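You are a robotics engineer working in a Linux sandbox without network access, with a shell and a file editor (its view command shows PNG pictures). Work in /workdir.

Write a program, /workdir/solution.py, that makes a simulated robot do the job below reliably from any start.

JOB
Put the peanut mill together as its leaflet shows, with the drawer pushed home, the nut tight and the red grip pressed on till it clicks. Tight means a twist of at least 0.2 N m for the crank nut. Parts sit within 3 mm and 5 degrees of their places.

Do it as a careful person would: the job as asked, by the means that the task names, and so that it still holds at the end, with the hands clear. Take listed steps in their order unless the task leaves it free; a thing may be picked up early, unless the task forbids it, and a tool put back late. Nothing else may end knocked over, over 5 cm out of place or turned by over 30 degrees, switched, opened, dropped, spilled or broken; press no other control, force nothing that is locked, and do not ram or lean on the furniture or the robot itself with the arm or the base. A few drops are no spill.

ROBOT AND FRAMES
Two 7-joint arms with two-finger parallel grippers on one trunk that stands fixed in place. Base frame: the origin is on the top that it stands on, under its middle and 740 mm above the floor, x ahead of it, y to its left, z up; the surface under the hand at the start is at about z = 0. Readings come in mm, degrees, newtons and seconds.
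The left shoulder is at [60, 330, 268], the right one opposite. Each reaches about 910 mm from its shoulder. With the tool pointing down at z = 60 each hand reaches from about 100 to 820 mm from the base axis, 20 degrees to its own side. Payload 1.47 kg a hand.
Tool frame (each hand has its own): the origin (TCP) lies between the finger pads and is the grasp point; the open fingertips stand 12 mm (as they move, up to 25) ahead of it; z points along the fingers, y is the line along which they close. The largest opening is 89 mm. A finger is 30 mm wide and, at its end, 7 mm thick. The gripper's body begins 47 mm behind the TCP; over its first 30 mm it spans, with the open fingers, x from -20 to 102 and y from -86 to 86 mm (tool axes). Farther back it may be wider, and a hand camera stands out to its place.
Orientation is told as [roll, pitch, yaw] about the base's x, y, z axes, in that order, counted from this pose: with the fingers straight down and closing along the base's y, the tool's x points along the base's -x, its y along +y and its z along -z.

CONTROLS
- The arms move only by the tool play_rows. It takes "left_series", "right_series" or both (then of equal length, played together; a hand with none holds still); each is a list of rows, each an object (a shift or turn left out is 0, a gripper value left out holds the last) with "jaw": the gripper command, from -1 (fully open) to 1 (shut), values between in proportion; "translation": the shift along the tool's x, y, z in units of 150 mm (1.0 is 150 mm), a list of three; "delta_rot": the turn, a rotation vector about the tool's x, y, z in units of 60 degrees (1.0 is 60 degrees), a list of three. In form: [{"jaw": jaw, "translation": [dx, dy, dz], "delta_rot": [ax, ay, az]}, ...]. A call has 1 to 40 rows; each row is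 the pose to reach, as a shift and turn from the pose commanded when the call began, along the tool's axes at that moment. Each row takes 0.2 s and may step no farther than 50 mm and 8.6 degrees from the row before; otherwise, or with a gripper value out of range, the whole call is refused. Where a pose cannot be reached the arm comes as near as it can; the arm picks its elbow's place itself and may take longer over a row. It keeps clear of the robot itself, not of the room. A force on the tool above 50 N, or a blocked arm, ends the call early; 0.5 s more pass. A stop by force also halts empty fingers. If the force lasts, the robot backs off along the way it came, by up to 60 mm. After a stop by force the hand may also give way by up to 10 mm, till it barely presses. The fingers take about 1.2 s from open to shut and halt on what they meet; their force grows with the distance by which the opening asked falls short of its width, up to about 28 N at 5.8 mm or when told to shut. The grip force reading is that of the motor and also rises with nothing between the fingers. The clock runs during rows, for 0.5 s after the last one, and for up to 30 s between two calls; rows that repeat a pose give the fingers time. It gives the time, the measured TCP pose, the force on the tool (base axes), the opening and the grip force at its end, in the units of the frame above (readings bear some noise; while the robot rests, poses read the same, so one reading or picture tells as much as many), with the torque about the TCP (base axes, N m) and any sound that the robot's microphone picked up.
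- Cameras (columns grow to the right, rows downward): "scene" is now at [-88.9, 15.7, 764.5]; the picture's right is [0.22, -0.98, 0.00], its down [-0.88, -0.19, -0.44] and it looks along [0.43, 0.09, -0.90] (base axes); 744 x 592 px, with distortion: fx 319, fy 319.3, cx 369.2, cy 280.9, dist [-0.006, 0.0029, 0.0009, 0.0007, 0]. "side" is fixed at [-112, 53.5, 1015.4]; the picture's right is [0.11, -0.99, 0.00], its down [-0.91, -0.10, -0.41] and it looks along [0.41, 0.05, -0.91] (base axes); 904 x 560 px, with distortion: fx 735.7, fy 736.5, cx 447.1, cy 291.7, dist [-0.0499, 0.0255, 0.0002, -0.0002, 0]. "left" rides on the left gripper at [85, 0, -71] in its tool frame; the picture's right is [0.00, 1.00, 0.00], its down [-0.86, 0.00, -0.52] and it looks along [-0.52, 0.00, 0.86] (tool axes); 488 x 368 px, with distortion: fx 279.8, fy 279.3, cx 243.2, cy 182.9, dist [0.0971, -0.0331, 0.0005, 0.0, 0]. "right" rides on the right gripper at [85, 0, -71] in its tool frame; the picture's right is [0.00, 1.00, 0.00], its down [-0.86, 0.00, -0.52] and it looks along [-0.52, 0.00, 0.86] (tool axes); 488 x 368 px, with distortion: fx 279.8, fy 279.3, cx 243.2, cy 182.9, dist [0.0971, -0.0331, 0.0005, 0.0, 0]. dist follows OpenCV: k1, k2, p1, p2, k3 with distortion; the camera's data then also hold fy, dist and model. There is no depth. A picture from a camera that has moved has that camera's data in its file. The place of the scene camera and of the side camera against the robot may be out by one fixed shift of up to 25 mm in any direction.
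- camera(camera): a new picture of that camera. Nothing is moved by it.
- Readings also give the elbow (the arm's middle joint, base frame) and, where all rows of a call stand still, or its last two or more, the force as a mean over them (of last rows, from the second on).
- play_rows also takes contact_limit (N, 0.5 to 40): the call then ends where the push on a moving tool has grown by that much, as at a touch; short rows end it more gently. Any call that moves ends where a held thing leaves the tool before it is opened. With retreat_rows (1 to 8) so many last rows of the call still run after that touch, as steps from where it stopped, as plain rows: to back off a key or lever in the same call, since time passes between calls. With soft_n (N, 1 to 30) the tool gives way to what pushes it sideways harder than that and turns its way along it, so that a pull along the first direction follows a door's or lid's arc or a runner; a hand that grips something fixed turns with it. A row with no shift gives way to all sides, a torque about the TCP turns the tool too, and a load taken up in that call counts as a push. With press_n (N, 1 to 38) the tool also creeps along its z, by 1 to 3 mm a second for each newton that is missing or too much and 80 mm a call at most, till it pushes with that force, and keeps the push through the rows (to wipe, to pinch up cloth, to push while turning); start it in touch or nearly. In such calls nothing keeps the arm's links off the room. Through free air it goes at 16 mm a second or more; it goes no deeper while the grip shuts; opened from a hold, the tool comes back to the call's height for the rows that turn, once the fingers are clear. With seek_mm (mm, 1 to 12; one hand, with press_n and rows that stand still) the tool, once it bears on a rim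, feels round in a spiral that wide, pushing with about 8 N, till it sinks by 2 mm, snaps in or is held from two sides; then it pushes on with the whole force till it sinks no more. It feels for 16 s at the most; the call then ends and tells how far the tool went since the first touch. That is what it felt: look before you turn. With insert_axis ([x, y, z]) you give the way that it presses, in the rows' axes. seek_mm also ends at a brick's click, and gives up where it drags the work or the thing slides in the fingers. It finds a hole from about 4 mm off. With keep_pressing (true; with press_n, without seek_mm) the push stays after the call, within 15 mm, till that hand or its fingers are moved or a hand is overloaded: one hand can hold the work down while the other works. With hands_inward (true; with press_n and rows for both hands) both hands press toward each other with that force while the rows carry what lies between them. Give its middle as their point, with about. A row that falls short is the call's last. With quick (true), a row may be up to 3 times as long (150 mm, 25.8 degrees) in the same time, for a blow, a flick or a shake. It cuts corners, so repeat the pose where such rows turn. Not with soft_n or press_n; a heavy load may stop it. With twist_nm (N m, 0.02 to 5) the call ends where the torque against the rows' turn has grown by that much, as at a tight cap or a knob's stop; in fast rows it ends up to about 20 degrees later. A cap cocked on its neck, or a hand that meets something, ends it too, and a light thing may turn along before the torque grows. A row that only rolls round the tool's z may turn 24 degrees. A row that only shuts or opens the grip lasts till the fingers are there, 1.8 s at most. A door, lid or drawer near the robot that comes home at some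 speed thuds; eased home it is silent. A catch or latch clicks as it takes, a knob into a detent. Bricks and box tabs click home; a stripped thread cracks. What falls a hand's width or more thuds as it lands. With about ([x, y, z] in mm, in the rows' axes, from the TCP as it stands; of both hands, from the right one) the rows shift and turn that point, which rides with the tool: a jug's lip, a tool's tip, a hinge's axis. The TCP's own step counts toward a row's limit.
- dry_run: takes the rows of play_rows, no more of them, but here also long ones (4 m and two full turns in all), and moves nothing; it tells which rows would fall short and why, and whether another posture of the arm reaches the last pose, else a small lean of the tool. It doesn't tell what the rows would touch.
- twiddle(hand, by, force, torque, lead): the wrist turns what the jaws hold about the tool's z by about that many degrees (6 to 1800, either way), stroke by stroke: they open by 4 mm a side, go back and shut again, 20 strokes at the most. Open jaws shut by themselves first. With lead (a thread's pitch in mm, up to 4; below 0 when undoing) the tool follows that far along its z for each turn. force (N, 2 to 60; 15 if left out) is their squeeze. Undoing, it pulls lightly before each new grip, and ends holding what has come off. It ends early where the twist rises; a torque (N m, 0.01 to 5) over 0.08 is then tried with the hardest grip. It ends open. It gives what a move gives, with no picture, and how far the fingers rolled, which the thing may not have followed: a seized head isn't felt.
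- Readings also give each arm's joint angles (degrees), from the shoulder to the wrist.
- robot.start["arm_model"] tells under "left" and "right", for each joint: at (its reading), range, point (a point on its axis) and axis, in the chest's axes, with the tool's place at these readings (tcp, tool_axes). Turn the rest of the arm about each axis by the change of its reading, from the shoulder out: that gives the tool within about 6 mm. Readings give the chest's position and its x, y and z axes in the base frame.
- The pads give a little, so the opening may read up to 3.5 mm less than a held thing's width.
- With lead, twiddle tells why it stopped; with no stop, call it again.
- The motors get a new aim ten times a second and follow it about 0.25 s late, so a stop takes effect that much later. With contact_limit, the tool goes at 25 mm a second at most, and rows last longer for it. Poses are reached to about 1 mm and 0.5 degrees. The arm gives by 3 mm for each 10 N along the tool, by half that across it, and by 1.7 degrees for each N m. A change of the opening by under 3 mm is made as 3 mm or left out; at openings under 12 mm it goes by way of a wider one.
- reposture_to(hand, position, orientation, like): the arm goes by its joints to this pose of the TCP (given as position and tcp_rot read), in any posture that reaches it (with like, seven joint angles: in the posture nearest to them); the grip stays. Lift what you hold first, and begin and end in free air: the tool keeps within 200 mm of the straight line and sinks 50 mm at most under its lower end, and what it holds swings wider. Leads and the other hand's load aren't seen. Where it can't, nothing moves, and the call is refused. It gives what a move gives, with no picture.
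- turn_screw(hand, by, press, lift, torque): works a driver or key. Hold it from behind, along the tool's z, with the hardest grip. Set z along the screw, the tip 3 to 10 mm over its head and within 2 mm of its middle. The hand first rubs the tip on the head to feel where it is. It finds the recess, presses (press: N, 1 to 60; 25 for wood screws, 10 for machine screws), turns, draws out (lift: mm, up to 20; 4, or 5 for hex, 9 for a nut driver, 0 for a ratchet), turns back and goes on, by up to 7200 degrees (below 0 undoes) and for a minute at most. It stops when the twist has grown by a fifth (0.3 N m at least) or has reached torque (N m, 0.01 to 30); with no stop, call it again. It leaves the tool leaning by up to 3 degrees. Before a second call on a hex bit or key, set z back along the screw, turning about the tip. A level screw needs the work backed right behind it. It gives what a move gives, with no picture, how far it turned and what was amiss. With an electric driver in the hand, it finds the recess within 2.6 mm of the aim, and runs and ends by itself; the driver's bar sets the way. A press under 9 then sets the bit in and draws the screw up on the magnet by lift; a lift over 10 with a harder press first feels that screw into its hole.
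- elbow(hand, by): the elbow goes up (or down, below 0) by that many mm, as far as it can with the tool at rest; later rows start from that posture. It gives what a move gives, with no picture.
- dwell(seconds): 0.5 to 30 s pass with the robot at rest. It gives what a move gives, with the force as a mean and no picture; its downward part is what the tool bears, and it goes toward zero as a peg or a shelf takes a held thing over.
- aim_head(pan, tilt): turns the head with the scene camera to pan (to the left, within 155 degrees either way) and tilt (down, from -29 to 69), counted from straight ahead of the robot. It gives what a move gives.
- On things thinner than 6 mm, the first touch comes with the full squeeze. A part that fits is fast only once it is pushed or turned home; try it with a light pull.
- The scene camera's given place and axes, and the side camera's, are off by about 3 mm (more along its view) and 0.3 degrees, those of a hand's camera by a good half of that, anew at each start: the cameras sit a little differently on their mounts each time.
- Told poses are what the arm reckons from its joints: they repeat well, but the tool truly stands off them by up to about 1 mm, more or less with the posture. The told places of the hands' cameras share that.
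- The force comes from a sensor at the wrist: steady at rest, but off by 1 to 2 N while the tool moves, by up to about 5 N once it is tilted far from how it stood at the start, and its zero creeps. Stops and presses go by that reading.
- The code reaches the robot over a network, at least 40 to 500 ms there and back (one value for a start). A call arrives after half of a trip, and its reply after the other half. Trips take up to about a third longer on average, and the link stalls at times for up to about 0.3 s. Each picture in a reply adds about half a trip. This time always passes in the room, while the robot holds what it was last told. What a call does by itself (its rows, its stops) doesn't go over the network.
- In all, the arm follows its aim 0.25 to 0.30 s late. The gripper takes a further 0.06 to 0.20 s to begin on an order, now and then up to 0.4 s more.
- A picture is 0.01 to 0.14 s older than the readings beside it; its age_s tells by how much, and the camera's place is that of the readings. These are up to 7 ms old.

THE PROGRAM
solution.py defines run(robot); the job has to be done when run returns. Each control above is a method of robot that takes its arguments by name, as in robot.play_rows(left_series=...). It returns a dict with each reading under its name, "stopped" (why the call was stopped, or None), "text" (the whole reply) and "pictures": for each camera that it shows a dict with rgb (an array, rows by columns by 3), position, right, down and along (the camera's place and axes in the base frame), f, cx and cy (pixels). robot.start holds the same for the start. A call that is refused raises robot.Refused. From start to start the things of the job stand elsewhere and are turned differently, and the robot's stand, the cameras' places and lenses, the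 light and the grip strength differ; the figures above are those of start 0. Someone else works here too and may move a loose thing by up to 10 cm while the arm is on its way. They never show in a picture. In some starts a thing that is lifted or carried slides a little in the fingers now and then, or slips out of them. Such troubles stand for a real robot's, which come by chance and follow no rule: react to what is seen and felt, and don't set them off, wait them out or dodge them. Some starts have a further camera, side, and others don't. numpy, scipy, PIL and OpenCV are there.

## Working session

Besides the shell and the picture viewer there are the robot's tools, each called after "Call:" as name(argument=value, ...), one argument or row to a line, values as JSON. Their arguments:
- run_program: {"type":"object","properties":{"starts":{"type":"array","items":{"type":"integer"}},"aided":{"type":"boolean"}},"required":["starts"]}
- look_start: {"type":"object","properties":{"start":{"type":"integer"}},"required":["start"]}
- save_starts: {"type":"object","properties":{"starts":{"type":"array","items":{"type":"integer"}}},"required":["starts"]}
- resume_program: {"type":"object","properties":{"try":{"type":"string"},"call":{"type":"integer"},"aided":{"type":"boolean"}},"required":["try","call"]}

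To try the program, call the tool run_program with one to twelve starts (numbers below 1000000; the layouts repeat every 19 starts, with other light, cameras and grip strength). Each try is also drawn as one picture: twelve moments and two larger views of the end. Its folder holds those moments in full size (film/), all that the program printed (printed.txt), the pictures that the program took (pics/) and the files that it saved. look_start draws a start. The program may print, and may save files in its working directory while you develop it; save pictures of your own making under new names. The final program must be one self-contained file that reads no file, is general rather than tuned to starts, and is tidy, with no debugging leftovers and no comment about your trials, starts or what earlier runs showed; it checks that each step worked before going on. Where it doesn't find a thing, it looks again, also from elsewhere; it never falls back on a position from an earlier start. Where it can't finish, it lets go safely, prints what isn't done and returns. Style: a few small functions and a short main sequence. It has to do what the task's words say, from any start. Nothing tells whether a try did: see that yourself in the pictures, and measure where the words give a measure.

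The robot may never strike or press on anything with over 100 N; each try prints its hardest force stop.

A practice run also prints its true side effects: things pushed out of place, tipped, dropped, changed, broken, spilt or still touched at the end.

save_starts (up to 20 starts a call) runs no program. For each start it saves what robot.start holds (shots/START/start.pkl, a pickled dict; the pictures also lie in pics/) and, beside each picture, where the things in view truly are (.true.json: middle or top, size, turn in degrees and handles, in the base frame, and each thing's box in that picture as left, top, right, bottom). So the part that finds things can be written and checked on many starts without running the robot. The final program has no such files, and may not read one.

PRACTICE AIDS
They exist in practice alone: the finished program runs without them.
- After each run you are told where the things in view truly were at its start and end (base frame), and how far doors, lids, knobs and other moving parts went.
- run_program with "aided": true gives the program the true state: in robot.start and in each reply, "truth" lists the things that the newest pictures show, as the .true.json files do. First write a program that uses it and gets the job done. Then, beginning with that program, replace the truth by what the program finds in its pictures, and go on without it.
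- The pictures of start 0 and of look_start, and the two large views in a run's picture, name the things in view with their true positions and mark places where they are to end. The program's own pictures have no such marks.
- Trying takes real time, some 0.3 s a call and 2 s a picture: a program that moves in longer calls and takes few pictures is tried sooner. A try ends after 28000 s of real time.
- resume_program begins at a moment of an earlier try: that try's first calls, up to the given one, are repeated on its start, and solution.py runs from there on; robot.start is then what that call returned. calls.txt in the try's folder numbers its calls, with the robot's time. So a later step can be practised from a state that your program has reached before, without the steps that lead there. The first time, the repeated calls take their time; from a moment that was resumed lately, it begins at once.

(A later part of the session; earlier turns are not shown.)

```bash
cd /workdir; cat src/f_find.py src/g_plan.py
```

```text
# ---------------------------------------------------------------- finding things

TILE = 42
GRID = np.array(list(itertools.product(np.arange(-19.5, 20, 3), repeat=2)), np.float32)
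SURVEY = ((290, 100, 0), (290, 330, 20), (420, 330, 170), (420, 100, 180), (170, 60, 150), (170, 260, None))
OUTSKIRTS = ((600, 380), (600, -380), (370, 600), (370, -520), (20, 130), (20, -130), (610, 620), (130, 620))
BY_SIZE = ("body", "hopper", "guide", "drawer", "ring", "crank", "spindle", "stand", "grip", "nut")
# How well a thing has to match: clearly, to be found at first sight, and where it is expected.
CLEAR, FOUND, LIKELY = 0.33, 0.26, 0.2
STANDING = (3, 3, 0.01, 0.01, 0.01, 2)
NUDGES = [flat(x, y, 0, yaw) for x, y, yaw in ((4, 0, 0), (-4, 0, 0), (0, 4, 0), (0, -4, 0), (0, 0, 6), (0, 0, -6))]
LEANS = [turn(x, y) for x, y in ((0, 0), (20, 0), (-20, 0), (0, 20), (0, -20))]


def guesses(shape, rest, yaws, places, views, maps):
    """The best few poses of a thing that rests in the given way near one of the places."""
    scores = sweep(shape, rest, yaws, places, GRID, views, maps)
    found = []
    for k in np.argsort(-scores, None)[:600]:
        tile, yaw, cell = np.unravel_index(k, scores.shape)
        T = flat(*places[tile] + (*GRID[cell], 0), yaws[yaw]) @ rest
        if all(np.abs(apply(T, shape.hull) - apply(other, shape.hull)).max() > 12 for other in found):
            found.append(T)
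        if len(found) == 5:
            break
    return found


def colour(points, views):
    """The shares of red, green and blue at the points; None if no view shows them."""
    seen = [v.rgb[tuple(v.project(p).astype(int)[::-1])] + 4.0 for v in views for p in points if v.shows(p)]
    return np.median([rgb / rgb.sum() for rgb in seen], 0) if seen else None


def match(cell, name, T, views, doubt, blur=3):
    """Fits a part; gives its pose and how well it matches."""
    shape = SHAPES[name]
    T, share, count = fit(shape, T, views, doubt, blur, others=cell.others(name, T))
    tint = colour(apply(T, shape.middle) + 5 * np.vstack([EYE[:2, :3], -EYE[:2, :3]]), views)
    if name in ("grip", "nut") and tint is not None and (tint[0] - tint[1] > 0.22) != (name == "grip"):
        share /= 2
    if cell.depth_in(name, T, (name, *cell.mill[1:])) > 4:
        share /= 2
    return T, share * count / (count + 15)


def best_of(matches):
    return max(matches, key=lambda found: found[1])


def settle(cell, name, T):
    """Takes out the small errors in height and tilt of a thing that lies on the board or the table."""
    shape = SHAPES[name]
    level = flat(*apply(T, shape.middle), heading(T[:, 0])) @ shift(*-shape.middle) if tilt_of(T) < 2.5 else T
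    points = apply(level, shape.points)
    sunk = (BOARD_TOP * (cell.off_board(points) < 0) - points[:, 2]).max()
    rests = min(abs(tilt_of(T) - tilt_of(stance)) for stance in STANCES[name]) < 2.5
    return shift(z=sunk) @ level if rests and abs(sunk) < 3.5 else T


def leaning(cell, name, T, views):
    """Matches of a part that leans from the pose; they count less where there is no edge to lean on."""
    middle = apply(T, SHAPES[name].middle)
    odds = 0.9 if abs(cell.off_board(middle)) < SHAPES[name].radius + 5 else 0.7
    found = [match(cell, name, about(middle, lean) @ T, views, (5, 5, 5, 8, 8, 5), 4) for lean in LEANS]
    return [(T, odds * share) for T, share in found]


def search(cell, name, views, near=None):
    """The pose, resting or leaning, in which a thing best matches the views, and how well."""
    shape = SHAPES[name]
    maps = [view.edge_maps(2, cell.others(name, shift(z=1e4))) for view in views]
    places = np.array(list(itertools.product(range(-98, 760, TILE), range(-596, 820, TILE), (0, BOARD_TOP))), float)
    off = cell.off_board(places)
    wanted = off < 120 if near is None else norm(places[:, :2] - near[:2]) < 160
    places = places[wanted & np.where(places[:, 2] > 0, off < 25, off > -20)]
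    found = []
    for stance in STANCES[name] + [turn(y=22)]:
        period = SYMMETRY.get(name, 360) if abs(stance[2, 2]) > 0.99 else 360
        yaws = np.arange(0, period, 450 / max(20, shape.radius))
        starts = guesses(shape, resting(name, stance), yaws, places, views, maps)
        level = sorted((match(cell, name, T, views, (4, 4, 0.7, 0.3, 0.3, 5)) for T in starts), key=lambda f: -f[1])
        odds = 1 if stance is STANCES[name][0] or name in ("grip", "spindle") else 0.85
        found += [(T, odds * share) for T, share in level + [f for T, _ in level[:2] for f in leaning(cell, name, T, views)]]
        if best_of(found)[1] > CLEAR:
            break
    return best_of(found)


def find_board(cell, views):
    places = np.array(list(itertools.product(range(290, 400, TILE), range(-80, 150, TILE), [0])))
    starts = guesses(SHAPES["board"], EYE, np.linspace(-4, 4, 9), places, views, [v.edge_maps(3, []) for v in views])
    cell.board = best_of(fit(SHAPES["board"], T, views, (8, 8, 0.01, 0.01, 0.01, 1), 4) for T in starts)[0]


def glances(cell, looks):
    """The views (point, yaw, pitch, distance) that a hand can get."""
    views = []
    for look in looks:
        with contextlib.suppress(Trouble):
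            views.append(cell.look_at(*look))
    return views


def face_opening(cell, views=()):
    """Turns the body's pose so that its -y side is the one that is not brown wood."""
    T = cell.poses["body"]
    sides = [T @ turn(z=yaw) for yaw in (0, 90, 180, 270)]
    views = [*views, *glances(cell, [(apply(side, (0, -30, 40)), heading(side[:, 1]), 0, 280) for side in sides])]
    patch = [(x, -50, z) for x in (-12, 0, 12) for z in (18, 26)]
    tints = [colour(apply(side, patch), [v for v in views if unit(apply(inv(side), v.T[:3, 3]) - patch[0])[1] < -0.25])
             for side in sides]
    brown = np.array([np.nan if tint is None else tint[0] - tint[2] for tint in tints])
    side = sides[np.nan_to_num(brown, nan=0.55 * np.nanmax(brown)).argmin()]
    cell.poses["body"] = match(cell, "body", flat(*side[:2, 3], BOARD_TOP, heading(side[:, 0])), views, STANDING)[0]


def survey(cell):
    """Looks over the whole workplace and finds all things that are not yet on the mill."""
    views = glances(cell, [((x, side * y, BOARD_TOP), yaw and side * yaw, 18, 320) for side in (1, -1) for x, y, yaw in SURVEY])
    find_board(cell, views)
    loose = [name for name in BY_SIZE if name not in cell.mill]
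    for name in loose:
        cell.poses.pop(name, None)
    for name in loose:
        T, share = search(cell, name, views)
        cell.poses[name] = settle(cell, name, T)
        if share < FOUND and not look_round(cell, name):
            del cell.poses[name]
        elif name == "body":
            face_opening(cell, views)


def confirm(cell, name, views, doubt=(4, 4, 0.7, 0.5, 0.5, 4), least=LIKELY):
    """Refines the pose of a thing; False if the views don't show it there."""
    last = cell.poses[name]
    T, share = match(cell, name, last, views, doubt)
    if share < CLEAR and doubt[0] > 2:
        middle = apply(last, SHAPES[name].middle)
        nudged = best_of(match(cell, name, about(middle, nudge) @ last, views, doubt) for nudge in NUDGES)
        if nudged[1] > max(FOUND, share + 0.07):
            T, share = nudged
    if DEBUG: DEBUG(cell, name, views, T, share)
    if share > max(least, LIKELY):
        cell.note(name, settle(cell, name, T))
    return share > least


def look_round(cell, name, middle=None):
    """Searches for a thing round a place, or round the one where it was last seen; False if it isn't there."""
    starts, least = [], FOUND
    if middle is None:
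        last, least = cell.poses[name], LIKELY
        starts, middle = [last, shift(z=8) @ last], apply(last, SHAPES[name].middle)
    views = glances(cell, [(middle, yaw, 15, 300) for yaw in (0, 120, 240)])
    T, share = best_of([(EYE, 0)] + [found for start in starts for found in leaning(cell, name, start, views)])
    if share < CLEAR:
        T, share = best_of([(T, share), search(cell, name, views, middle)])
    if share > least:
        cell.note(name, settle(cell, name, T))
    return share > least


def locate(cell, name):
    """Makes sure where a loose thing is now: looks at its place, round it, all over the board, and beyond that."""
    if name in cell.poses:
        views = glances(cell, [(apply(cell.poses[name], SHAPES[name].middle), None, 18, 260)])
        if not confirm(cell, name, views, least=FOUND) and not look_round(cell, name):
            del cell.poses[name]
    if name not in cell.poses:
        survey(cell)
    if name not in cell.poses and not any(look_round(cell, name, np.array([x, y, 0])) for x, y in OUTSKIRTS):
        raise Trouble("the %s is nowhere to be seen" % name)


def check_mill(cell):
    """Looks whether the mill still stands where it did, and follows it if not."""
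    if confirm(cell, "body", glances(cell, [(apply(cell.poses["body"], (0, 0, 50)), None, 18, 300)]), STANDING, FOUND):
        return
    yaw = heading(cell.poses["body"][:, 0])
    if not look_round(cell, "body"):
        raise Trouble("the body is not where it was")
    T = cell.poses["body"]
    cell.note("body", flat(*T[:2, 3], BOARD_TOP, yaw + wrap(heading(T[:, 0]) - yaw, 90)))
    if "drawer" not in cell.mill:
        face_opening(cell)
DEBUG = None


# ---------------------------------------------------------------- taking and setting down

ALL_ROUND = range(0, 360, 30)
# Where each part can be held: the place between the pads (which close along its y), the width there,
# and how far the fingertips reach past that place.
HOLDS = {
    "body": [(shift(z=71.5), 72, 4)],
    "drawer": [(flat(0, -12.5, 25, 90), 55, 12), (shift(0, 56.5, 32), 3, 6)],
    "ring": [(shift(z=17), 52, 4.5)],
    "spindle": [(shift(z=82), 12, 12), (shift(z=60), 12, 4.5)],
    "hopper": [(shift(0, 48.6, 52), 3, 4), (shift(z=6.4), 61.6, 3)],
    "guide": [(shift(z=17), 23, 4.5), (shift(0, 52.7, 1), 3.8, 3)],
    "crank": [(shift(z=7), 22, 4.5), (shift(32, 0, 4.2), 14.2, 3), (shift(32, 0, 4.2) @ turn(90), 8.4, 4)],
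    "nut": [(shift(z=9), 27.4, 4.5), (shift(z=5.5), 27.4, 4.5)],
    "grip": [(shift(z=26.7), 27.8, 6), (shift(z=18) @ turn(90), 36, 4),
             *[(shift(z=18) @ turn(slant), width, 4) for slant, width in ((65, 40), (115, 40), (35, 37), (145, 37))],
             (shift(z=7), 21.2, 4)],
}
# Tilts from which a part falls upright when it is let go.
TIPPED = {"guide": [turn(y=60)], "crank": [turn(y=60), turn(y=-60), turn(x=45), turn(x=-45)]}
LIFT = (shift(z=13), 0), (shift(z=22), 15)


def pinch(width, depth, pitch=0, aside=0):
    """The tool pose that holds the origin from above."""
    return turn(y=pitch) @ DOWN @ shift(aside, 0, depth - fingertip(width))


def opening(width):
    return min(width + 26, WIDEST)


@functools.cache
def grasps_of(name):
    """For each hold: its width, the tool poses (in the part's frame) that keep clear of the part, and their drawbacks."""
    result = []
    for rank, (place, width, depth) in enumerate(HOLDS[name]):
        options = np.array(list(itertools.product(ALL_ROUND if name in SYMMETRY else [0], (0, 180), range(-165, 181, 15), (0, -8, 8))))
        tools = np.array([turn(z=spin) @ place @ turn(z=flip) @ pinch(width, depth, pitch, aside)
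                          for spin, flip, pitch, aside in options])
        tools, distinct = np.unique(tools.round(9) + 0.0, axis=0, return_index=True)
        options = options[distinct]
        clear = np.ones(len(tools), bool)
        for jaws, back, margin in (width, 0, -3), (width + 9, 0, 2), (opening(width), 0, 1.5), (opening(width), 25, 1.5):
            balls = hand_balls(tools @ shift(z=-back), jaws)
            clear &= (SHAPES[name].gap(balls[..., :3]) - balls[..., 3]).min(1) > margin
        result.append((width, tools[clear], (min(rank ** 3, 8) + np.abs(options[:, 3]) / 8)[clear]))
    return result


def slant_cost(tools):
    """The drawback of a tool that does not point down, above all with its camera underneath."""
    return 4 * np.abs(1 + tools[..., 2, 2]) ** 0.75 + 2 * np.maximum(0, -tools[..., 2, 0]) + 50 * np.maximum(0, tools[..., 2, 2] - 0.2)


def plan_move(cell, name, goals, ways, arms=None, mate_q=None, axial=False):
    """How best to take a part so that it can be brought to one of the goals: (arm, grasp, width, posture) or None.

    With axial, the tool's axis has to be the part's.
    """
    best, plan = 60, None
    for (width, grasps, drawback), arm in itertools.product(grasps_of(name), arms or cell.arms):
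        tools = cell.poses[name] @ grasps
        drawback = drawback + slant_cost(tools) + slant_cost(goals[0] @ grasps) + 99 * axial * norm(grasps[:, :2, 3])
        level = (np.abs(tools[:, 2, 1]) < 0.5) & (np.abs((goals[0] @ grasps)[:, 2, 1]) < 0.3 + abs(goals[0][2, 1]))
        usable = np.flatnonzero((drawback < 20) & (tools[:, 2, 2] < -0.3) & level)
        usable = usable[cell.gap(hand_balls(tools[usable], width), (name,)) > 1.5]
        postures, cost = arm.reach(tools[usable], opening(width), (name,), (*LIFT, (EYE, 60)))
        cost += drawback[usable]
        for k in np.argsort(cost)[:40]:
            if cost[k] + 1.5 >= best:
                break
            there = place_costs(cell, arm, name, goals @ grasps[usable[k]], width, ways, mate_q)[1].min()
            if cost[k] + there < best and arm.may_reach(tools[usable[k]]):
                best, plan = cost[k] + there, (arm, grasps[usable[k]], width, postures[k])
    return plan


def place_costs(cell, arm, name, tools, width, ways, mate_q=None):
    postures, cost = arm.reach(tools, width + 14, (name,), ((EYE, 50), *ways), mate_q)
    return postures, np.where(cell.gap(hand_balls(tools, width), (name,)) > 0.5, cost, np.inf)


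def clasp(cell, name, arm, grasp, width, posture):
    arm.go(posture)
    arm.spread()
    if not confirm(cell, name, [cell.look(arm)]):
        raise Trouble("the %s is not where it was" % name)
    goal = cell.poses[name] @ grasp
    arm.jaws(opening(width))
    if "short" in arm.dry_run(goal, 10):
        arm.shunned.append(posture)
        raise Trouble("the %s lies too near to the robot" % name)
    for back, step in (35, 10), (12, 5), (0, 2):
        arm.line(goal @ shift(z=-back), step, contact_limit=5)
        if norm((goal @ shift(z=-back) - arm.T)[:3, 3]) > 3.5:
            raise Trouble("the fingers met something beside the %s" % name)
    in_hand = inv(arm.T) @ cell.poses[name]
    arm.jaws(0)
    if arm.width < width / 2:
        raise Trouble("the fingers missed the %s" % name)
    arm.held, arm.grip = (name, shift(y=(inv(grasp) - in_hand)[1, 3]) @ in_hand), arm.width
    del cell.poses[name]


def take(cell, name, arm, *grasp):
    clasp(cell, name, arm, *grasp)
    start = arm.T
    for (rise, back), step in zip(LIFT, (4, 8)):
        arm.line(rise @ start @ shift(z=-back), step)
    arm.trail = []
    check_hold(cell, arm, cell.look(arm))


def check_hold(cell, arm, *views):
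    """Finds how the part now sits in the fingers."""
    name, in_hand = arm.held
    if arm.lost():
        raise Slipped("the %s slipped out" % name)

    def refit(move, doubt):
        return fit(SHAPES[name], arm.T @ move @ in_hand, views, doubt, 2.5, arm.T)[:2]

    T, share = refit(EYE, (1.5, 0.4, 1, 1.5, 3, 3))
    if DEBUG: print("  hold", name, round(share, 2), end=" ")
    if share < 0.4:
        pad = (0, 0, fingertip(arm.width) - 5)
        slips = [about(pad, turn(0, pitch, spin)) @ shift(x, 0, z)
                 for x, z, pitch, spin in itertools.product((-3, 3), (0, 5), (0, -14, 14), (0, -18, 18))]
        slid_to, slid = best_of(refit(slip, (3, 1, 3, 5, 7, 7)) for slip in slips)
        if DEBUG: print("slid", round(slid, 2), end=" ")
        if slid > share + 0.06:
            share, T = slid, slid_to
    if DEBUG: print((inv(arm.T) @ T - in_hand)[:3, 3].round(1), turn_of(inv(arm.T) @ T @ inv(in_hand)).round())
    if share < LIKELY:
        raise Trouble("the %s does not sit well in the fingers" % name)
    arm.held = name, inv(arm.T) @ T


def carry(cell, arm, goals, ways, mate_q=None):
    """Brings the held part to the end of the last way from the goal that suits best, and gives that goal."""
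    name, in_hand = arm.held
    for rise in 0, 2.5:
        postures, cost = place_costs(cell, arm, name, shift(z=rise) @ goals @ inv(in_hand), arm.width, ways, mate_q)
        if cost.min() < np.inf:
            arm.go(postures[cost.argmin()])
            return goals[cost.argmin()]
    raise Trouble("the %s can't be brought to its place" % name)


def steer(arm, pose, step=10, **options):
    """Moves the held part to a pose."""
    return arm.line(pose @ inv(arm.held[1]), step, **options)


def withdraw(arm):
    """Opens the fingers a little and draws the hand back along them."""
    arm.jaws(arm.width + 14)
    arm.line(arm.T @ shift(z=-50), 8)
    arm.spread()
    arm.helping, arm.trail = False, []


def let_go(cell, arm):
    name, in_hand = arm.held
    cell.poses[name], arm.held = arm.T @ in_hand, None
    withdraw(arm)


# The room that the drawer needs in front of the body.
RUNWAY = Box((-47, 47), (-176, -70), (12.5, 80))


def free_poses(cell, name, stance):
    """Poses on the board, clear of everything, where both arms reach well."""
    spots = apply(cell.board, list(itertools.product(range(-120, 121, 30), range(-330, 331, 30), [BOARD_TOP])))
    taken = [apply(T, SHAPES[n].hull) for n, T in cell.poses.items()]
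    if "drawer" not in cell.mill:
        taken.append(apply(cell.poses["body"], RUNWAY.points[::4]))
    room = np.minimum(norm(spots[:, None, :2] - np.vstack(taken)[:, :2]).min(1), 15 - cell.off_board(spots))
    room -= norm(apply(resting(name, stance), SHAPES[name].hull)[:, :2]).max()
    score = norm(spots[:, :2] - (330, 0)) / 5 - np.minimum(room, 55) + 1000 * (room < 15)
    return np.array([flat(*spot, yaw) @ resting(name, stance) for spot in spots[np.argsort(score)[:6]] for yaw in ALL_ROUND])


def set_down(cell, arm, goals):
    goal = carry(cell, arm, goals, ((shift(z=35), 0),))
    with contextlib.suppress(Trouble):
        check_hold(cell, arm, cell.look(arm))
    if not steer(arm, shift(z=12) @ goal, 5, contact_limit=5)["stopped"]:
        steer(arm, shift(z=-8) @ goal, 1, contact_limit=4)
    let_go(cell, arm)


def stances_for(name):
    """The ways to set a part down, the most upright first; the spindle would topple."""
    return STANCES[name][1:] if name == "spindle" else sorted(STANCES[name] + TIPPED.get(name, []), key=tilt_of)


def restage(cell, name):
    """Sets a part down on a free spot, as nearly upright as it can be got in one go; False if no hand can take it."""
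    for stance in stances_for(name):
        goals = free_poses(cell, name, stance)
        plan = plan_move(cell, name, goals, ((shift(z=35), 0),))
        if plan:
            take(cell, name, *plan)
            set_down(cell, plan[0], goals)
            return True
    return False


def clear_round(cell, name, pose):
    """Takes aside the nearest loose part that may keep the hand from the named one at that pose; False if there is none."""
    hull = apply(pose, SHAPES[name].hull)
    gaps = {n: SHAPES[n].gap(apply(inv(T), hull)).min() for n, T in cell.poses.items() if n in SEATS and n not in (name, *cell.mill)}
    for other in sorted((n for n in gaps if gaps[n] < 80), key=gaps.get):
        locate(cell, other)
        if restage(cell, other):
            return True
    return False


def fetch(cell, name, goals, ways, **terms):
    """Takes a part so that it can be brought to one of the goals; first moves it, or what is in the way, if need be."""
    for attempt in range(8):
        locate(cell, name)
        plan = plan_move(cell, name, goals, ways, **terms)
        if plan:
            take(cell, name, *plan)
            return plan[0]
        if attempt % 2 and clear_round(cell, name, goals[0]):
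            continue
        if not restage(cell, name) and not clear_round(cell, name, cell.poses[name]):
            break
    raise Trouble("no hand can take the %s in a way that suits its place" % name)
```

```bash
cd /workdir; cat src/h_steps.py
```

```text
# ---------------------------------------------------------------- the steps

# For each part of the stack: the heights (above the body's foot) at which it first meets the mill
# and at which it sits, and the part on which it is centred.
SEATS = {"ring": (76, 66, "body"), "spindle": (88, 57.5, "body"), "hopper": (171, 76, "ring"),
         "guide": (164, 124.8, "spindle"), "crank": (171, 147.4, "guide"), "nut": (171, 166, "crank"),
         "grip": (171.5, 157.5, "crank")}
PIN, NUT_HOME = 69.5, 160
PROBES = [(0, 0)] + [(r * np.cos(a), r * np.sin(a)) for r, n in ((1.1, 6), (2.2, 10)) for a in np.arange(n) * 2 * np.pi / n]


def seat(cell, name, yaw, height=None):
    """The pose of a part over the middle of the one that it goes on."""
    _, level, base = SEATS[name]
    x, y, _ = apply(cell.poses[base], (PIN * (name == "grip"), 0, {"body": 70, "spindle": 95}.get(base, 15)))
    return flat(x, y, BOARD_TOP + (height or level), yaw)


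def seats(cell, name, yaws=ALL_ROUND):
    """The poses in which a part may sit, and the way down to them."""
    meet, level, _ = SEATS[name]
    return np.array([seat(cell, name, yaw) for yaw in yaws]), ((shift(z=meet - level + 25), 0),)


def height(arm):
    return (arm.T @ arm.held[1])[2, 3] - BOARD_TOP


def near_seat(cell, name, within):
    return name in cell.poses and norm((cell.poses[name] - seat(cell, name, 0))[:3, 3]) < within


def sits(cell, name):
    return near_seat(cell, name, 5) and tilt_of(cell.poses[name]) < 9


def sits_already(cell, name):
    """Whether an earlier attempt has got the part into its place after all."""
    if near_seat(cell, name, 30):
        locate(cell, name)
    return sits(cell, name)


def aim(cell, arm):
    """Looks at the held part and at what it goes on."""
    views = [cell.look(a) for a in (arm, cell.mate(arm)) if a is arm or a.helping]
    check_hold(cell, arm, *views)
    marks = [SEATS[arm.held[0]][2]] + ["body"] * (not cell.mate(arm).helping)
    if not any(confirm(cell, mark, views, (1.5, 1.5, 0.5, 0.2, 0.2, 1), 0.13) for mark in marks) and arm.T[2, 2] < -0.7:
        raise Trouble("the mill is not where it was")


def sink(arm):
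    """Goes down to a firm touch, again as long as the part sinks. The ring is left to centre itself on the way."""
    level, before = SEATS[arm.held[0]][1], np.inf
    while level - 1 < height(arm) < before - 1:
        before = height(arm)
        if arm.held[0] == "ring":
            arm.play([{}] * 15, press_n=4, soft_n=1, insert_axis=list(-arm.T[2, :3]))
        else:
            arm.line(shift(z=level - 6 - before) @ arm.T, 1.2, contact_limit=6)


def lower(cell, arm, yaw, low_enough):
    """Lowers the held part onto the mill by touch; where it lands too high, it tries again a little aside."""
    name = arm.held[0]
    meet, level, _ = SEATS[name]
    aim(cell, arm)
    steer(arm, seat(cell, name, yaw, meet + 12), 5, contact_limit=4)
    start = meet + 4
    for probe in PROBES:
        steer(arm, shift(*probe) @ seat(cell, name, yaw, start + 3), 3)
        aim(cell, arm)
        for stop, step in (start, 2), (min(start, level + 16), 3), (level - 6, 1.2):
            if steer(arm, shift(*probe) @ seat(cell, name, yaw, stop), step, contact_limit=6 if name == "grip" else 3)["stopped"]:
                break
        sink(arm)
        if level - 5 < height(arm) < low_enough:
            return
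        start = max(height(arm), level) + 3
        arm.line(shift(z=start + 3 - height(arm)) @ arm.T, 3)
    raise Trouble("the %s does not go into its place" % name)


def release(cell, arm):
    """Lets go of a part on the mill and looks whether it sits."""
    name = arm.held[0]
    let_go(cell, arm)
    if not (confirm(cell, name, [cell.look(arm)], (2, 2, 1.5, 2, 2, 4)) and sits(cell, name)):
        raise Trouble("the %s does not sit in its place" % name)


def stack(cell, name):
    if sits_already(cell, name):
        return
    yaws = heading(cell.poses["body"][:, 0]) + np.array((0, 120, 240) if name == "guide" else ALL_ROUND)
    arm = fetch(cell, name, *seats(cell, name, yaws))
    goal = carry(cell, arm, *seats(cell, name, yaws))
    lower(cell, arm, heading(goal[:, 0]), SEATS[name][1] + (6 if name == "ring" else 3.5))
    release(cell, arm)


def in_runway(cell, body):
    return [name for name in SEATS if name in cell.poses
            and RUNWAY.gap(apply(inv(body) @ cell.poses[name], SHAPES[name].points)).min() < 0]


def runway(body):
    """The drawer's pose before the opening, and the ways into it and up."""
    start, end = body @ shift(0, -116, 13.5), body @ shift(0, -57, 13.5)
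    return start[None], ((end @ inv(start), 0), (end @ inv(start), 50), (shift(z=50), 0))


def suits_drawer(cell, body, margin):
    """Whether the room, the arms and an upright spindle let the drawer into the body if that stood so."""
    if "spindle" in in_runway(cell, body) and tilt_of(cell.poses["spindle"]) < 20:
        return False
    start, ways = runway(body)
    width, grasps, _ = grasps_of("drawer")[0]
    poses, cell.poses = cell.poses, {"body": body}
    suits = (cell.depth_in("drawer", shift(z=20) @ start[0], ("body",)) < -margin
             and any(place_costs(cell, arm, "drawer", start @ grasps, width, ways)[1].min() < 7 for arm in cell.arms))
    cell.poses = poses
    return suits


def roomy_pose(cell):
    """The nearest pose to which the body can slide, and where it suits the drawer."""
    body = cell.poses["body"]
    if suits_drawer(cell, body, 9):
        return body
    others = np.vstack([apply(T, SHAPES[name].hull) for name, T in cell.poses.items() if name != "body"])
    moves = sorted(itertools.product(range(-90, 91, 10), range(-90, 91, 10), range(-96, 97, 8)),
                   key=lambda m: (np.hypot(*m[:2]) / 42) ** 4 + (m[2] / 25) ** 4)
    for move in np.array(moves[1:], float):
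        way = [shift(*share * move[:2]) @ body @ turn(z=share * move[2]) for share in (0.3, 0.65, 1)]
        if (cell.off_board(way[-1][:3, 3]) < max(-70, cell.off_board(body[:3, 3]) + 1)
                and all(SHAPES["body"].gap(apply(inv(T), others)).min() > 6 for T in way) and suits_drawer(cell, way[-1], 19)):
            return way[-1]
    return body


def make_room(cell):
    """Slides the body a little, and takes parts aside, if the drawer needs their room."""
    goal = roomy_pose(cell)
    if goal is not cell.poses["body"]:
        plan = plan_move(cell, "body", goal[None], ())
        if not plan:
            raise Trouble("no hand can take the body")
        clasp(cell, "body", *plan)
        steer(plan[0], goal, 3, turning=2, contact_limit=25)
        let_go(cell, plan[0])
        check_mill(cell)
    for _ in range(10):
        for name in in_runway(cell, cell.poses["body"])[:1]:
            locate(cell, name)
            if not restage(cell, name) and not clear_round(cell, name, cell.poses[name]):
                raise Trouble("no hand can take the %s out of the drawer's way" % name)


def slide_drawer_in(cell):
    """Carries the drawer into the opening as far as the fingers let it go."""
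    def at(y, z=13.5):
        return cell.poses["body"] @ shift(0, y, z)
    arm = fetch(cell, "drawer", *runway(cell.poses["body"]))
    carry(cell, arm, *runway(cell.poses["body"]))
    for y, z in (-116, 25), (-114, 13.5):
        view = cell.look(arm)
        check_hold(cell, arm, view)
        confirm(cell, "body", [view], np.array(STANDING) / 3, CLEAR)
        steer(arm, at(y, z), 5, contact_limit=5)
    for x, z in (0, 0), (0, 1.2), (1.5, 0.6), (-1.5, 0.6), (0, -1):
        steer(arm, at(-112, 13.5 + z) @ shift(x), 3)
        steer(arm, at(-57, 13.5 + z) @ shift(x), 2, contact_limit=5)
        if (inv(at(0)) @ arm.T @ arm.held[1])[1, 3] > -66:
            return let_go(cell, arm)
        steer(arm, at(-118, 14), 5)
        check_hold(cell, arm, cell.look(arm))
    raise Trouble("the drawer does not go into the opening")


def push(cell, tools, start, end, force):
    """Pushes with the shut fingers from the poses' start to their end; gives how far short of it they stopped."""
    ways = (end @ inv(start), 0), (shift(z=50), 0)
    plans = [(arm, *arm.reach(start @ tools, 0, (), ways[1:])) for arm in cell.arms if not arm.helping]
    arm, postures, cost = min(plans, key=lambda plan: (plan[2] + slant_cost(start @ tools)).min())
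    k = (cost + slant_cost(start @ tools)).argmin()
    if cost[k] == np.inf:
        raise Trouble("no hand reaches the drawer's knob")
    arm.jaws(0)
    arm.go(postures[k])
    arm.line(start @ tools[k], 5, contact_limit=5)
    arm.line(end @ tools[k], 1.5, contact_limit=force)
    short = norm((end @ tools[k] - arm.T)[:3, 3])
    arm.line(start @ tools[k], 10)
    arm.line(shift(z=60) @ arm.T, 15)
    arm.spread()
    return short


def fit_drawer(cell, name):
    if name not in cell.poses or norm((inv(cell.poses["body"]) @ cell.poses[name])[:2, 3]) > 80:
        make_room(cell)
        slide_drawer_in(cell)
    tools = np.array([shift(0, -71.5, 22) @ turn(z=yaw) @ pinch(0, 7) for yaw in (90, 270)])
    for force in 8, 16, 30:
        body = cell.poses["body"]
        out = (inv(body) @ cell.poses[name])[1, 3]
        short = push(cell, tools, body @ shift(0, out - 10, 12.3), body @ shift(0, -15, 12.3), force)
        cell.poses[name] = body @ shift(0, -15 - short, 12.3)
        views = glances(cell, [(apply(body, (0, -50, 40)), heading(body[:, 1]) + aside, 10, 220) for aside in (-50, 50)])
        confirm(cell, "body", views, STANDING)
        if confirm(cell, name, views) and (inv(cell.poses["body"]) @ cell.poses[name])[1, 3] > -21.5:
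            return
    raise Trouble("the drawer does not go home")
```

```bash
cd /workdir; cat src/i_crank.py src/j_main.py
```

```text
# ---------------------------------------------------------------- the crank, its nut and its grip

TOP = ("crank", "nut", "grip", "spindle")


def holding_pose(crank, beneath=False):
    """The level tool pose that has the crank's end between the fingers, or on top of the shut fingers."""
    x, y, _ = apply(crank, (PIN, 0, 0))
    return flat(x, y, BOARD_TOP + SEATS["crank"][1] - 15.5 * beneath, heading(crank[:, 0])) @ shift(fingertip(8) - 10) @ turn(y=90) @ DOWN


def team(cell, yaws):
    """A yaw of the crank at which one hand can hold its end while the other works from above.

    Gives (yaw, helper, its posture on the way in, its posture when holding) or None.
    """
    tools = np.array([holding_pose(seat(cell, "crank", yaw)) for yaw in yaws])
    above = np.array([seat(cell, "crank", yaw, 172) @ pinch(27, 4.5) for yaw in ALL_ROUND])
    best, plan = np.inf, None
    for helper in cell.arms:
        postures, cost = helper.reach(tools, 32, ("crank", "nut", "grip"), ((EYE, 50),))
        for k in np.flatnonzero(cost < 30):
            holding = helper.solve(tools[k:k + 1], postures[k:k + 1])[0][0]
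            work = cell.mate(helper).reach(above, 40, TOP, ((shift(z=45), 0),), holding)[1]
            total = cost[k] + np.minimum(work, 20).mean()
            if (work < 20).sum() >= 6 and total < best:
                best, plan = total, (yaws[k], helper, postures[k], holding)
    return plan


def best_team(cell):
    plan = team(cell, np.arange(0, 360, 10))
    if not plan:
        raise Trouble("the two hands can't work together at the crank")
    return plan


def roll(arm, angle, step, **options):
    """Turns the tool about its own axis; clockwise from above for a tool that points down."""
    n = max(1, int(np.ceil(abs(angle) / step)))
    return arm.play([{"delta_rot": [0, 0, angle * k / n / 60]} for k in range(1, n + 1)], **options)


def roll_range(cell, arm, width):
    """How far the tool can roll back and forth from where it is."""
    limits = []
    for way in -1, 1:
        angles = way * np.arange(5, 340, 5)
        q = arm.q + np.outer(angles * arm.spin, np.arange(7) == 6)
        free = (np.abs(q[:, 6]) < 162) & (arm.gap(q, width, (*TOP, "guide")) > 1)
        limits.append(way * 5 * np.argmin(free))
    return limits


def rollable(arm, tools, angle, width, skip):
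    """The posture above one of the tool poses from which the tool can roll by the angle, and the pose's index."""
    postures, cost = arm.reach(tools, width, skip, ((shift(z=45), 0),))
    for share in 0.5, 1:
        rolled = postures + np.eye(7)[6] * share * angle * arm.spin
        cost[(np.abs(rolled[:, 6]) > 162) | (arm.gap(rolled, width, skip, mate_q=arm.cell.mate(arm).rest) < 2)] = np.inf
    return cost.min(), arm, postures[cost.argmin()], cost.argmin()


@functools.cache
def crank_with(*mounted):
    """The shape of the crank with what is mounted on it."""
    places = {"nut": shift(z=NUT_HOME - SEATS["crank"][1]), "grip": shift(PIN, 0, 8.4)}
    return Shape(*SHAPES["crank"].solids, *[Lathe(*SHAPES[name].solids[0].profile, at=places[name]) for name in mounted])


def find_crank(cell):
    """Looks which way the crank points."""
    yaw, droop = heading(cell.poses["crank"][:, 0]), turn(y=1 if "nut" in cell.mill else 5)
    shape, views = crank_with(*[name for name in cell.mill if name in ("nut", "grip")]), []
    for side, angles, least in (None, (0, -6, 6), CLEAR), (yaw + 90, range(0, 360, 8), FOUND):
        views += glances(cell, [(seat(cell, "crank", 0)[:3, 3], side, 18, 220)])
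        T, share, _ = best_of(fit(shape, seat(cell, "crank", yaw + a) @ droop, views, (2, 2, 1, 2, 2, 4)) for a in angles)
        if DEBUG: print("crank share", share)
        if share > least:
            cell.note("crank", T)
            return heading(T[:, 0])
    raise Trouble("the crank is not on the spindle")


def on_axis(cell, yaw, level):
    return flat(*cell.poses["body"][:2, 3], BOARD_TOP + level, yaw)


def twirl(cell, angle, sides=(0, 180)):
    """Takes the crank's hub, or the nut on it, with the tool on the mill's axis, and turns it clockwise."""
    level, width = (NUT_HOME + 9, 27.4) if "nut" in cell.mill else (SEATS["crank"][1] + 7, 22)
    yaw = heading(cell.poses["crank"][:, 0])
    tools = np.array([on_axis(cell, yaw + side, level) @ pinch(width, 4.5) for side in sides])
    cost, arm, posture, k = min((rollable(arm, tools, angle, width + 20, TOP) for arm in cell.arms), key=lambda plan: plan[0])
    if cost == np.inf:
        raise Trouble("no hand can turn the crank")
    arm.go(posture)
    confirm(cell, "body", [cell.look(arm)], np.array(STANDING) / 2)
    arm.jaws(width + 20)
    for rise in 15, 0:
        arm.line(on_axis(cell, yaw + sides[k], level + rise) @ pinch(width, 4.5), 4, contact_limit=4)
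    arm.jaws(0)
    roll(arm, angle, 6, twist_nm=0.1)
    withdraw(arm)
    cell.note("crank", seat(cell, "crank", yaw - angle))


def turn_crank(cell, yaw):
    for attempt in range(6):
        angle = np.clip(wrap(find_crank(cell) - yaw), -100, 100)
        if abs(angle) < 1.5 + 0.5 * attempt:
            return
        twirl(cell, angle)
    raise Trouble("the crank can't be turned to its place")


def fit_crank(cell, name):
    """Sets the crank on the spindle and turns it, pressing lightly, till it sinks over the hexagon."""
    if sits_already(cell, name):
        return
    level = SEATS[name][1]
    yaw = best_team(cell)[0] + 70
    arm = fetch(cell, name, *seats(cell, name, [yaw - 35]), axial=True)
    goals, ways = seats(cell, name, yaw + np.array([0, 20, -20, 40, -40, 80, -80, 130, -130, 180]))
    for k, goal in enumerate(goals):
        cost, _, posture, _ = rollable(arm, goal[None] @ inv(arm.held[1]), 75, arm.width + 14, (name, "spindle"))
        if cost < np.inf:
            break
    yaw = heading(carry(cell, arm, goals[k:k + 1], ways)[:, 0])
    lower(cell, arm, yaw, level + 14.5)
    for probe in PROBES[:7]:
        if height(arm) < level + 2.8:
            let_go(cell, arm)
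            return find_crank(cell)
        steer(arm, shift(*probe) @ seat(cell, name, yaw, height(arm) + 1.5), 3)
        roll(arm, 70, 2.5, press_n=2)
        sink(arm)
    raise Trouble("the crank does not go over the hexagon")


def prepare_top(cell, name):
    """Has one hand hold the crank's end; the other lowers the part onto its place, unless it is there already."""
    there = sits_already(cell, name) or near_seat(cell, name, 8) and tilt_of(cell.poses[name]) < 6
    best, yaw = best_team(cell), find_crank(cell)
    plan = abs(wrap(yaw - best[0])) < 25 and team(cell, [yaw])
    if not plan:
        turn_crank(cell, best[0])
    _, helper, posture, holding = plan or best
    worker = cell.mate(helper)
    if there:
        worker.park()
    else:
        fetch(cell, name, *seats(cell, name), arms=[worker], mate_q=holding)
        yaw = heading(carry(cell, worker, *seats(cell, name), holding)[:, 0])
    helper.travel(posture)
    if not confirm(cell, "crank", [cell.look(helper)], (1, 1, 0.7, 1.5, 1.5, 3)):
        raise Trouble("the crank is not where it was")
    goal = holding_pose(cell.poses["crank"], name == "grip")
    helper.jaws(34 if name == "nut" else 0)
    for back, below in (25, 5), (0, 5), (0, 0):
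        helper.line(shift(z=-below) @ goal @ shift(z=-back), 3, contact_limit=3)
    helper.helping = True
    if norm((goal - helper.T)[:3, 3]) > 3:
        raise Trouble("the fingers met something at the crank's end")
    if name == "nut":
        helper.jaws(18)
    if not there:
        lower(cell, worker, yaw, SEATS[name][1] + 2.8)
        release(cell, worker)
    return worker, helper


def go_above(arm, tools, width):
    """Brings the tool above one of the poses, and gives that pose."""
    postures, cost = arm.reach(tools, width, TOP, ((shift(z=25), 0),))
    if cost.min() == np.inf:
        raise Trouble("the %s hand can't reach the top of the mill" % arm.side)
    arm.go(postures[cost.argmin()])
    return tools[cost.argmin()]


def regrip_nut(cell, arm, angle):
    """Lets the nut go, rolls by the angle and grips it again with the tool on the mill's axis."""
    arm.jaws(38)
    roll(arm, angle, 22)
    arm.line(on_axis(cell, heading(-arm.T[:, 0]), cell.poses["nut"][2, 3] - BOARD_TOP + 10) @ pinch(27.4, 4.5), 3)
    idle = arm.twist
    arm.jaws(0)
    if abs(arm.width - 27.5) > 3:
        raise Trouble("the nut is not between the fingers")
    return idle


def run_nut_down(cell, arm):
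    """Screws the nut down in long strokes till it meets the crank."""
    for _ in range(25):
        back, forth = roll_range(cell, arm, 38)
        regrip_nut(cell, arm, back)
        arm.play([{}] * 3, press_n=12)
        stopped = roll(arm, forth - back, 20, press_n=12, twist_nm=0.1)["stopped"]
        cell.poses["nut"][2, 3] = max(BOARD_TOP + NUT_HOME, cell.poses["nut"][2, 3] - (forth - back) / 360)
        if stopped:
            return
    raise Trouble("the nut does not run down")


def tighten_nut(cell, arm, helper):
    """Turns the nut in small steps, with the fingers closing across the crank; gives the greatest twist."""
    most = 0
    for _ in range(3):
        back, forth = roll_range(cell, arm, 38)
        across = wrap(heading(arm.T[:, 0]) - heading(helper.T[:, 2]) - 24, 180)
        idle = regrip_nut(cell, arm, min(across + np.array([-180, 0, 180]), key=lambda a: max(back - a, a + 48 - forth)))
        for _ in range(6):
            roll(arm, 8, 2)
            most = max(most, arm.twist - idle)
            if most > 0.3:
                return most
    return most


def fit_nut(cell, name):
    worker, helper = prepare_top(cell, name)
    top = np.array([seat(cell, name, yaw, cell.poses[name][2, 3] - BOARD_TOP + 10) for yaw in ALL_ROUND])
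    tool = go_above(worker, top @ pinch(27.4, 4.5), 45)
    worker.jaws(45)
    worker.line(tool, 4, contact_limit=4)
    for _ in range(3):
        run_nut_down(cell, worker)
        tight = tighten_nut(cell, worker, helper) > 0.23
        if tight:
            break
    withdraw(worker)
    cell.poses[name] = seat(cell, name, 0, NUT_HOME)
    seen = confirm(cell, name, [cell.look(worker), cell.look(helper)], (1.5, 1.5, 2, 1, 1, 1))
    withdraw(helper)
    if not (tight and seen and cell.poses[name][2, 3] < BOARD_TOP + NUT_HOME + 2.5):
        raise Trouble("the nut is not tight on the crank")


def press_between(cell, worker, helper):
    """Presses harder step by step, the lower hand keeping its height, till it snaps; then eases off."""
    level, zero = helper.T, worker.force[2]

    def move(*series):
        worker.call("play_rows", **{worker.side + "_series": [{"translation": [0, 0, down / 150]} for down, _ in series],
                                    helper.side + "_series": [{"translation": [up / 150, 0, 0]} for _, up in series]})

    for _ in range(45):
        if snapped(cell) or worker.force[2] - zero > 40:
            break
        step = 1.5, np.clip(level[2, 3] - helper.T[2, 3] + 0.3, 0, 1.5)
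        move(step, step)
    move(*np.outer(np.linspace(0.1, 1, 10), (-5 - 0.35 * worker.force[2], -1.5 + 0.15 * helper.force[2])))


def snapped(cell):
    return "snap" in cell.heard or "click" in cell.heard


def fit_grip(cell, name):
    """Sets the grip on its pin and presses it home with the shut fingers, the other hand's fingers under the crank."""
    cell.heard = ""
    worker, helper = prepare_top(cell, name)
    top = seat(cell, name, 0) @ shift(z=36)
    worker.jaws(0)
    tool = go_above(worker, np.array([top @ turn(z=yaw) @ pinch(0, 0) for yaw in ALL_ROUND]), 0)
    worker.line(shift(z=5) @ tool, 4, contact_limit=4)
    worker.line(shift(z=-4) @ tool, 1, contact_limit=3)
    helper.line(shift(z=2) @ helper.T, 0.7, contact_limit=3)
    press_between(cell, worker, helper)
    withdraw(worker)
    helper.line(shift(z=-3) @ helper.T)
    withdraw(helper)
    if not snapped(cell):
        raise Trouble("the grip has not clicked")


def point_crank(cell, _):
    """Leaves the crank pointing as in the leaflet, and the spindle in the middle of its play."""
    turn_crank(cell, heading(cell.poses["body"][:, 0]))
    for sides in (0, 180), (90, 270):
        twirl(cell, 0, sides)


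# ---------------------------------------------------------------- the job

def find_parts(cell, _):
    survey(cell)
    if "body" not in cell.poses:
        raise Trouble("the body is nowhere to be seen")


STEPS = {"body": find_parts, "drawer": fit_drawer, "ring": stack, "spindle": stack, "hopper": stack, "guide": stack,
         "crank": fit_crank, "nut": fit_nut, "grip": fit_grip}


def landing(cell, name, T):
    """Where a part comes to lie if it falls straight down from that pose."""
    if name in SEATS and SEATS[name][2] in cell.mill and norm((T - seat(cell, name, 0))[:2, 3]) < 8:
        return seat(cell, name, heading(T[:, 0]))
    while cell.depth_in(name, T, (name,)) < 0:
        T = shift(z=-1) @ T
    return T


def back_out(cell, arm):
    """Takes a hand out of whatever it was doing."""
    if arm.lost():
        cell.poses[arm.held[0]], arm.held = landing(cell, arm.held[0], arm.T @ arm.held[1]), None
    if not arm.held:
        arm.jaws(arm.width + 14)
    arm.retrace()
    arm.helping = False


def put_away(cell, arm):
    """Sets a held part down on a free spot, or else right where it is."""
    name, in_hand = arm.held
    for stance in *stances_for(name), DOWN @ in_hand:
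        with contextlib.suppress(Trouble):
            return set_down(cell, arm, free_poses(cell, name, stance))
        if arm.lost():
            return back_out(cell, arm)
    arm.line(shift(z=-arm.T[2, 3]) @ arm.T, 6, contact_limit=4)
    let_go(cell, arm)


def recover(cell):
    """Frees both hands."""
    for arm in sorted(cell.arms, key=lambda a: a.helping):
        back_out(cell, arm)
    for arm in cell.arms:
        if arm.held:
            put_away(cell, arm)
        arm.spread()


def persist(cell, step, name, patience=8):
    """Does a step, starting it over when something goes wrong; tells whether it got done."""
    for attempt in itertools.count():
        try:
            if attempt:
                recover(cell)
            if cell.mill:
                check_mill(cell)
            step(cell, name)
            return True
        except (Trouble, cell.robot.Refused) as trouble:
            print("%s, attempt %d: %s" % (name, attempt + 1, trouble))
            patience -= 0.3 if isinstance(trouble, Slipped) else 1
            if patience <= 0:
                return False


def run(robot):
    cell = Cell(robot)
    for arm in cell.arms:
        arm.calibrate(robot.start["pictures"][arm.side])
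        arm.line(shift(-20, 0, 235 - arm.T[2, 3]) @ arm.T)
        arm.trail = []
    for name, step in STEPS.items():
        if not persist(cell, step, name):
            break
        cell.mill.append(name)
    else:
        persist(cell, point_crank, "crank", 3)
    for finish in functools.partial(recover, cell), *[arm.park for arm in cell.arms]:
        with contextlib.suppress(Trouble, robot.Refused):
            finish()
    missing = [name for name in STEPS if name not in cell.mill]
    print("Not done: " + ", ".join(missing) if missing else "The mill is put together.")
```

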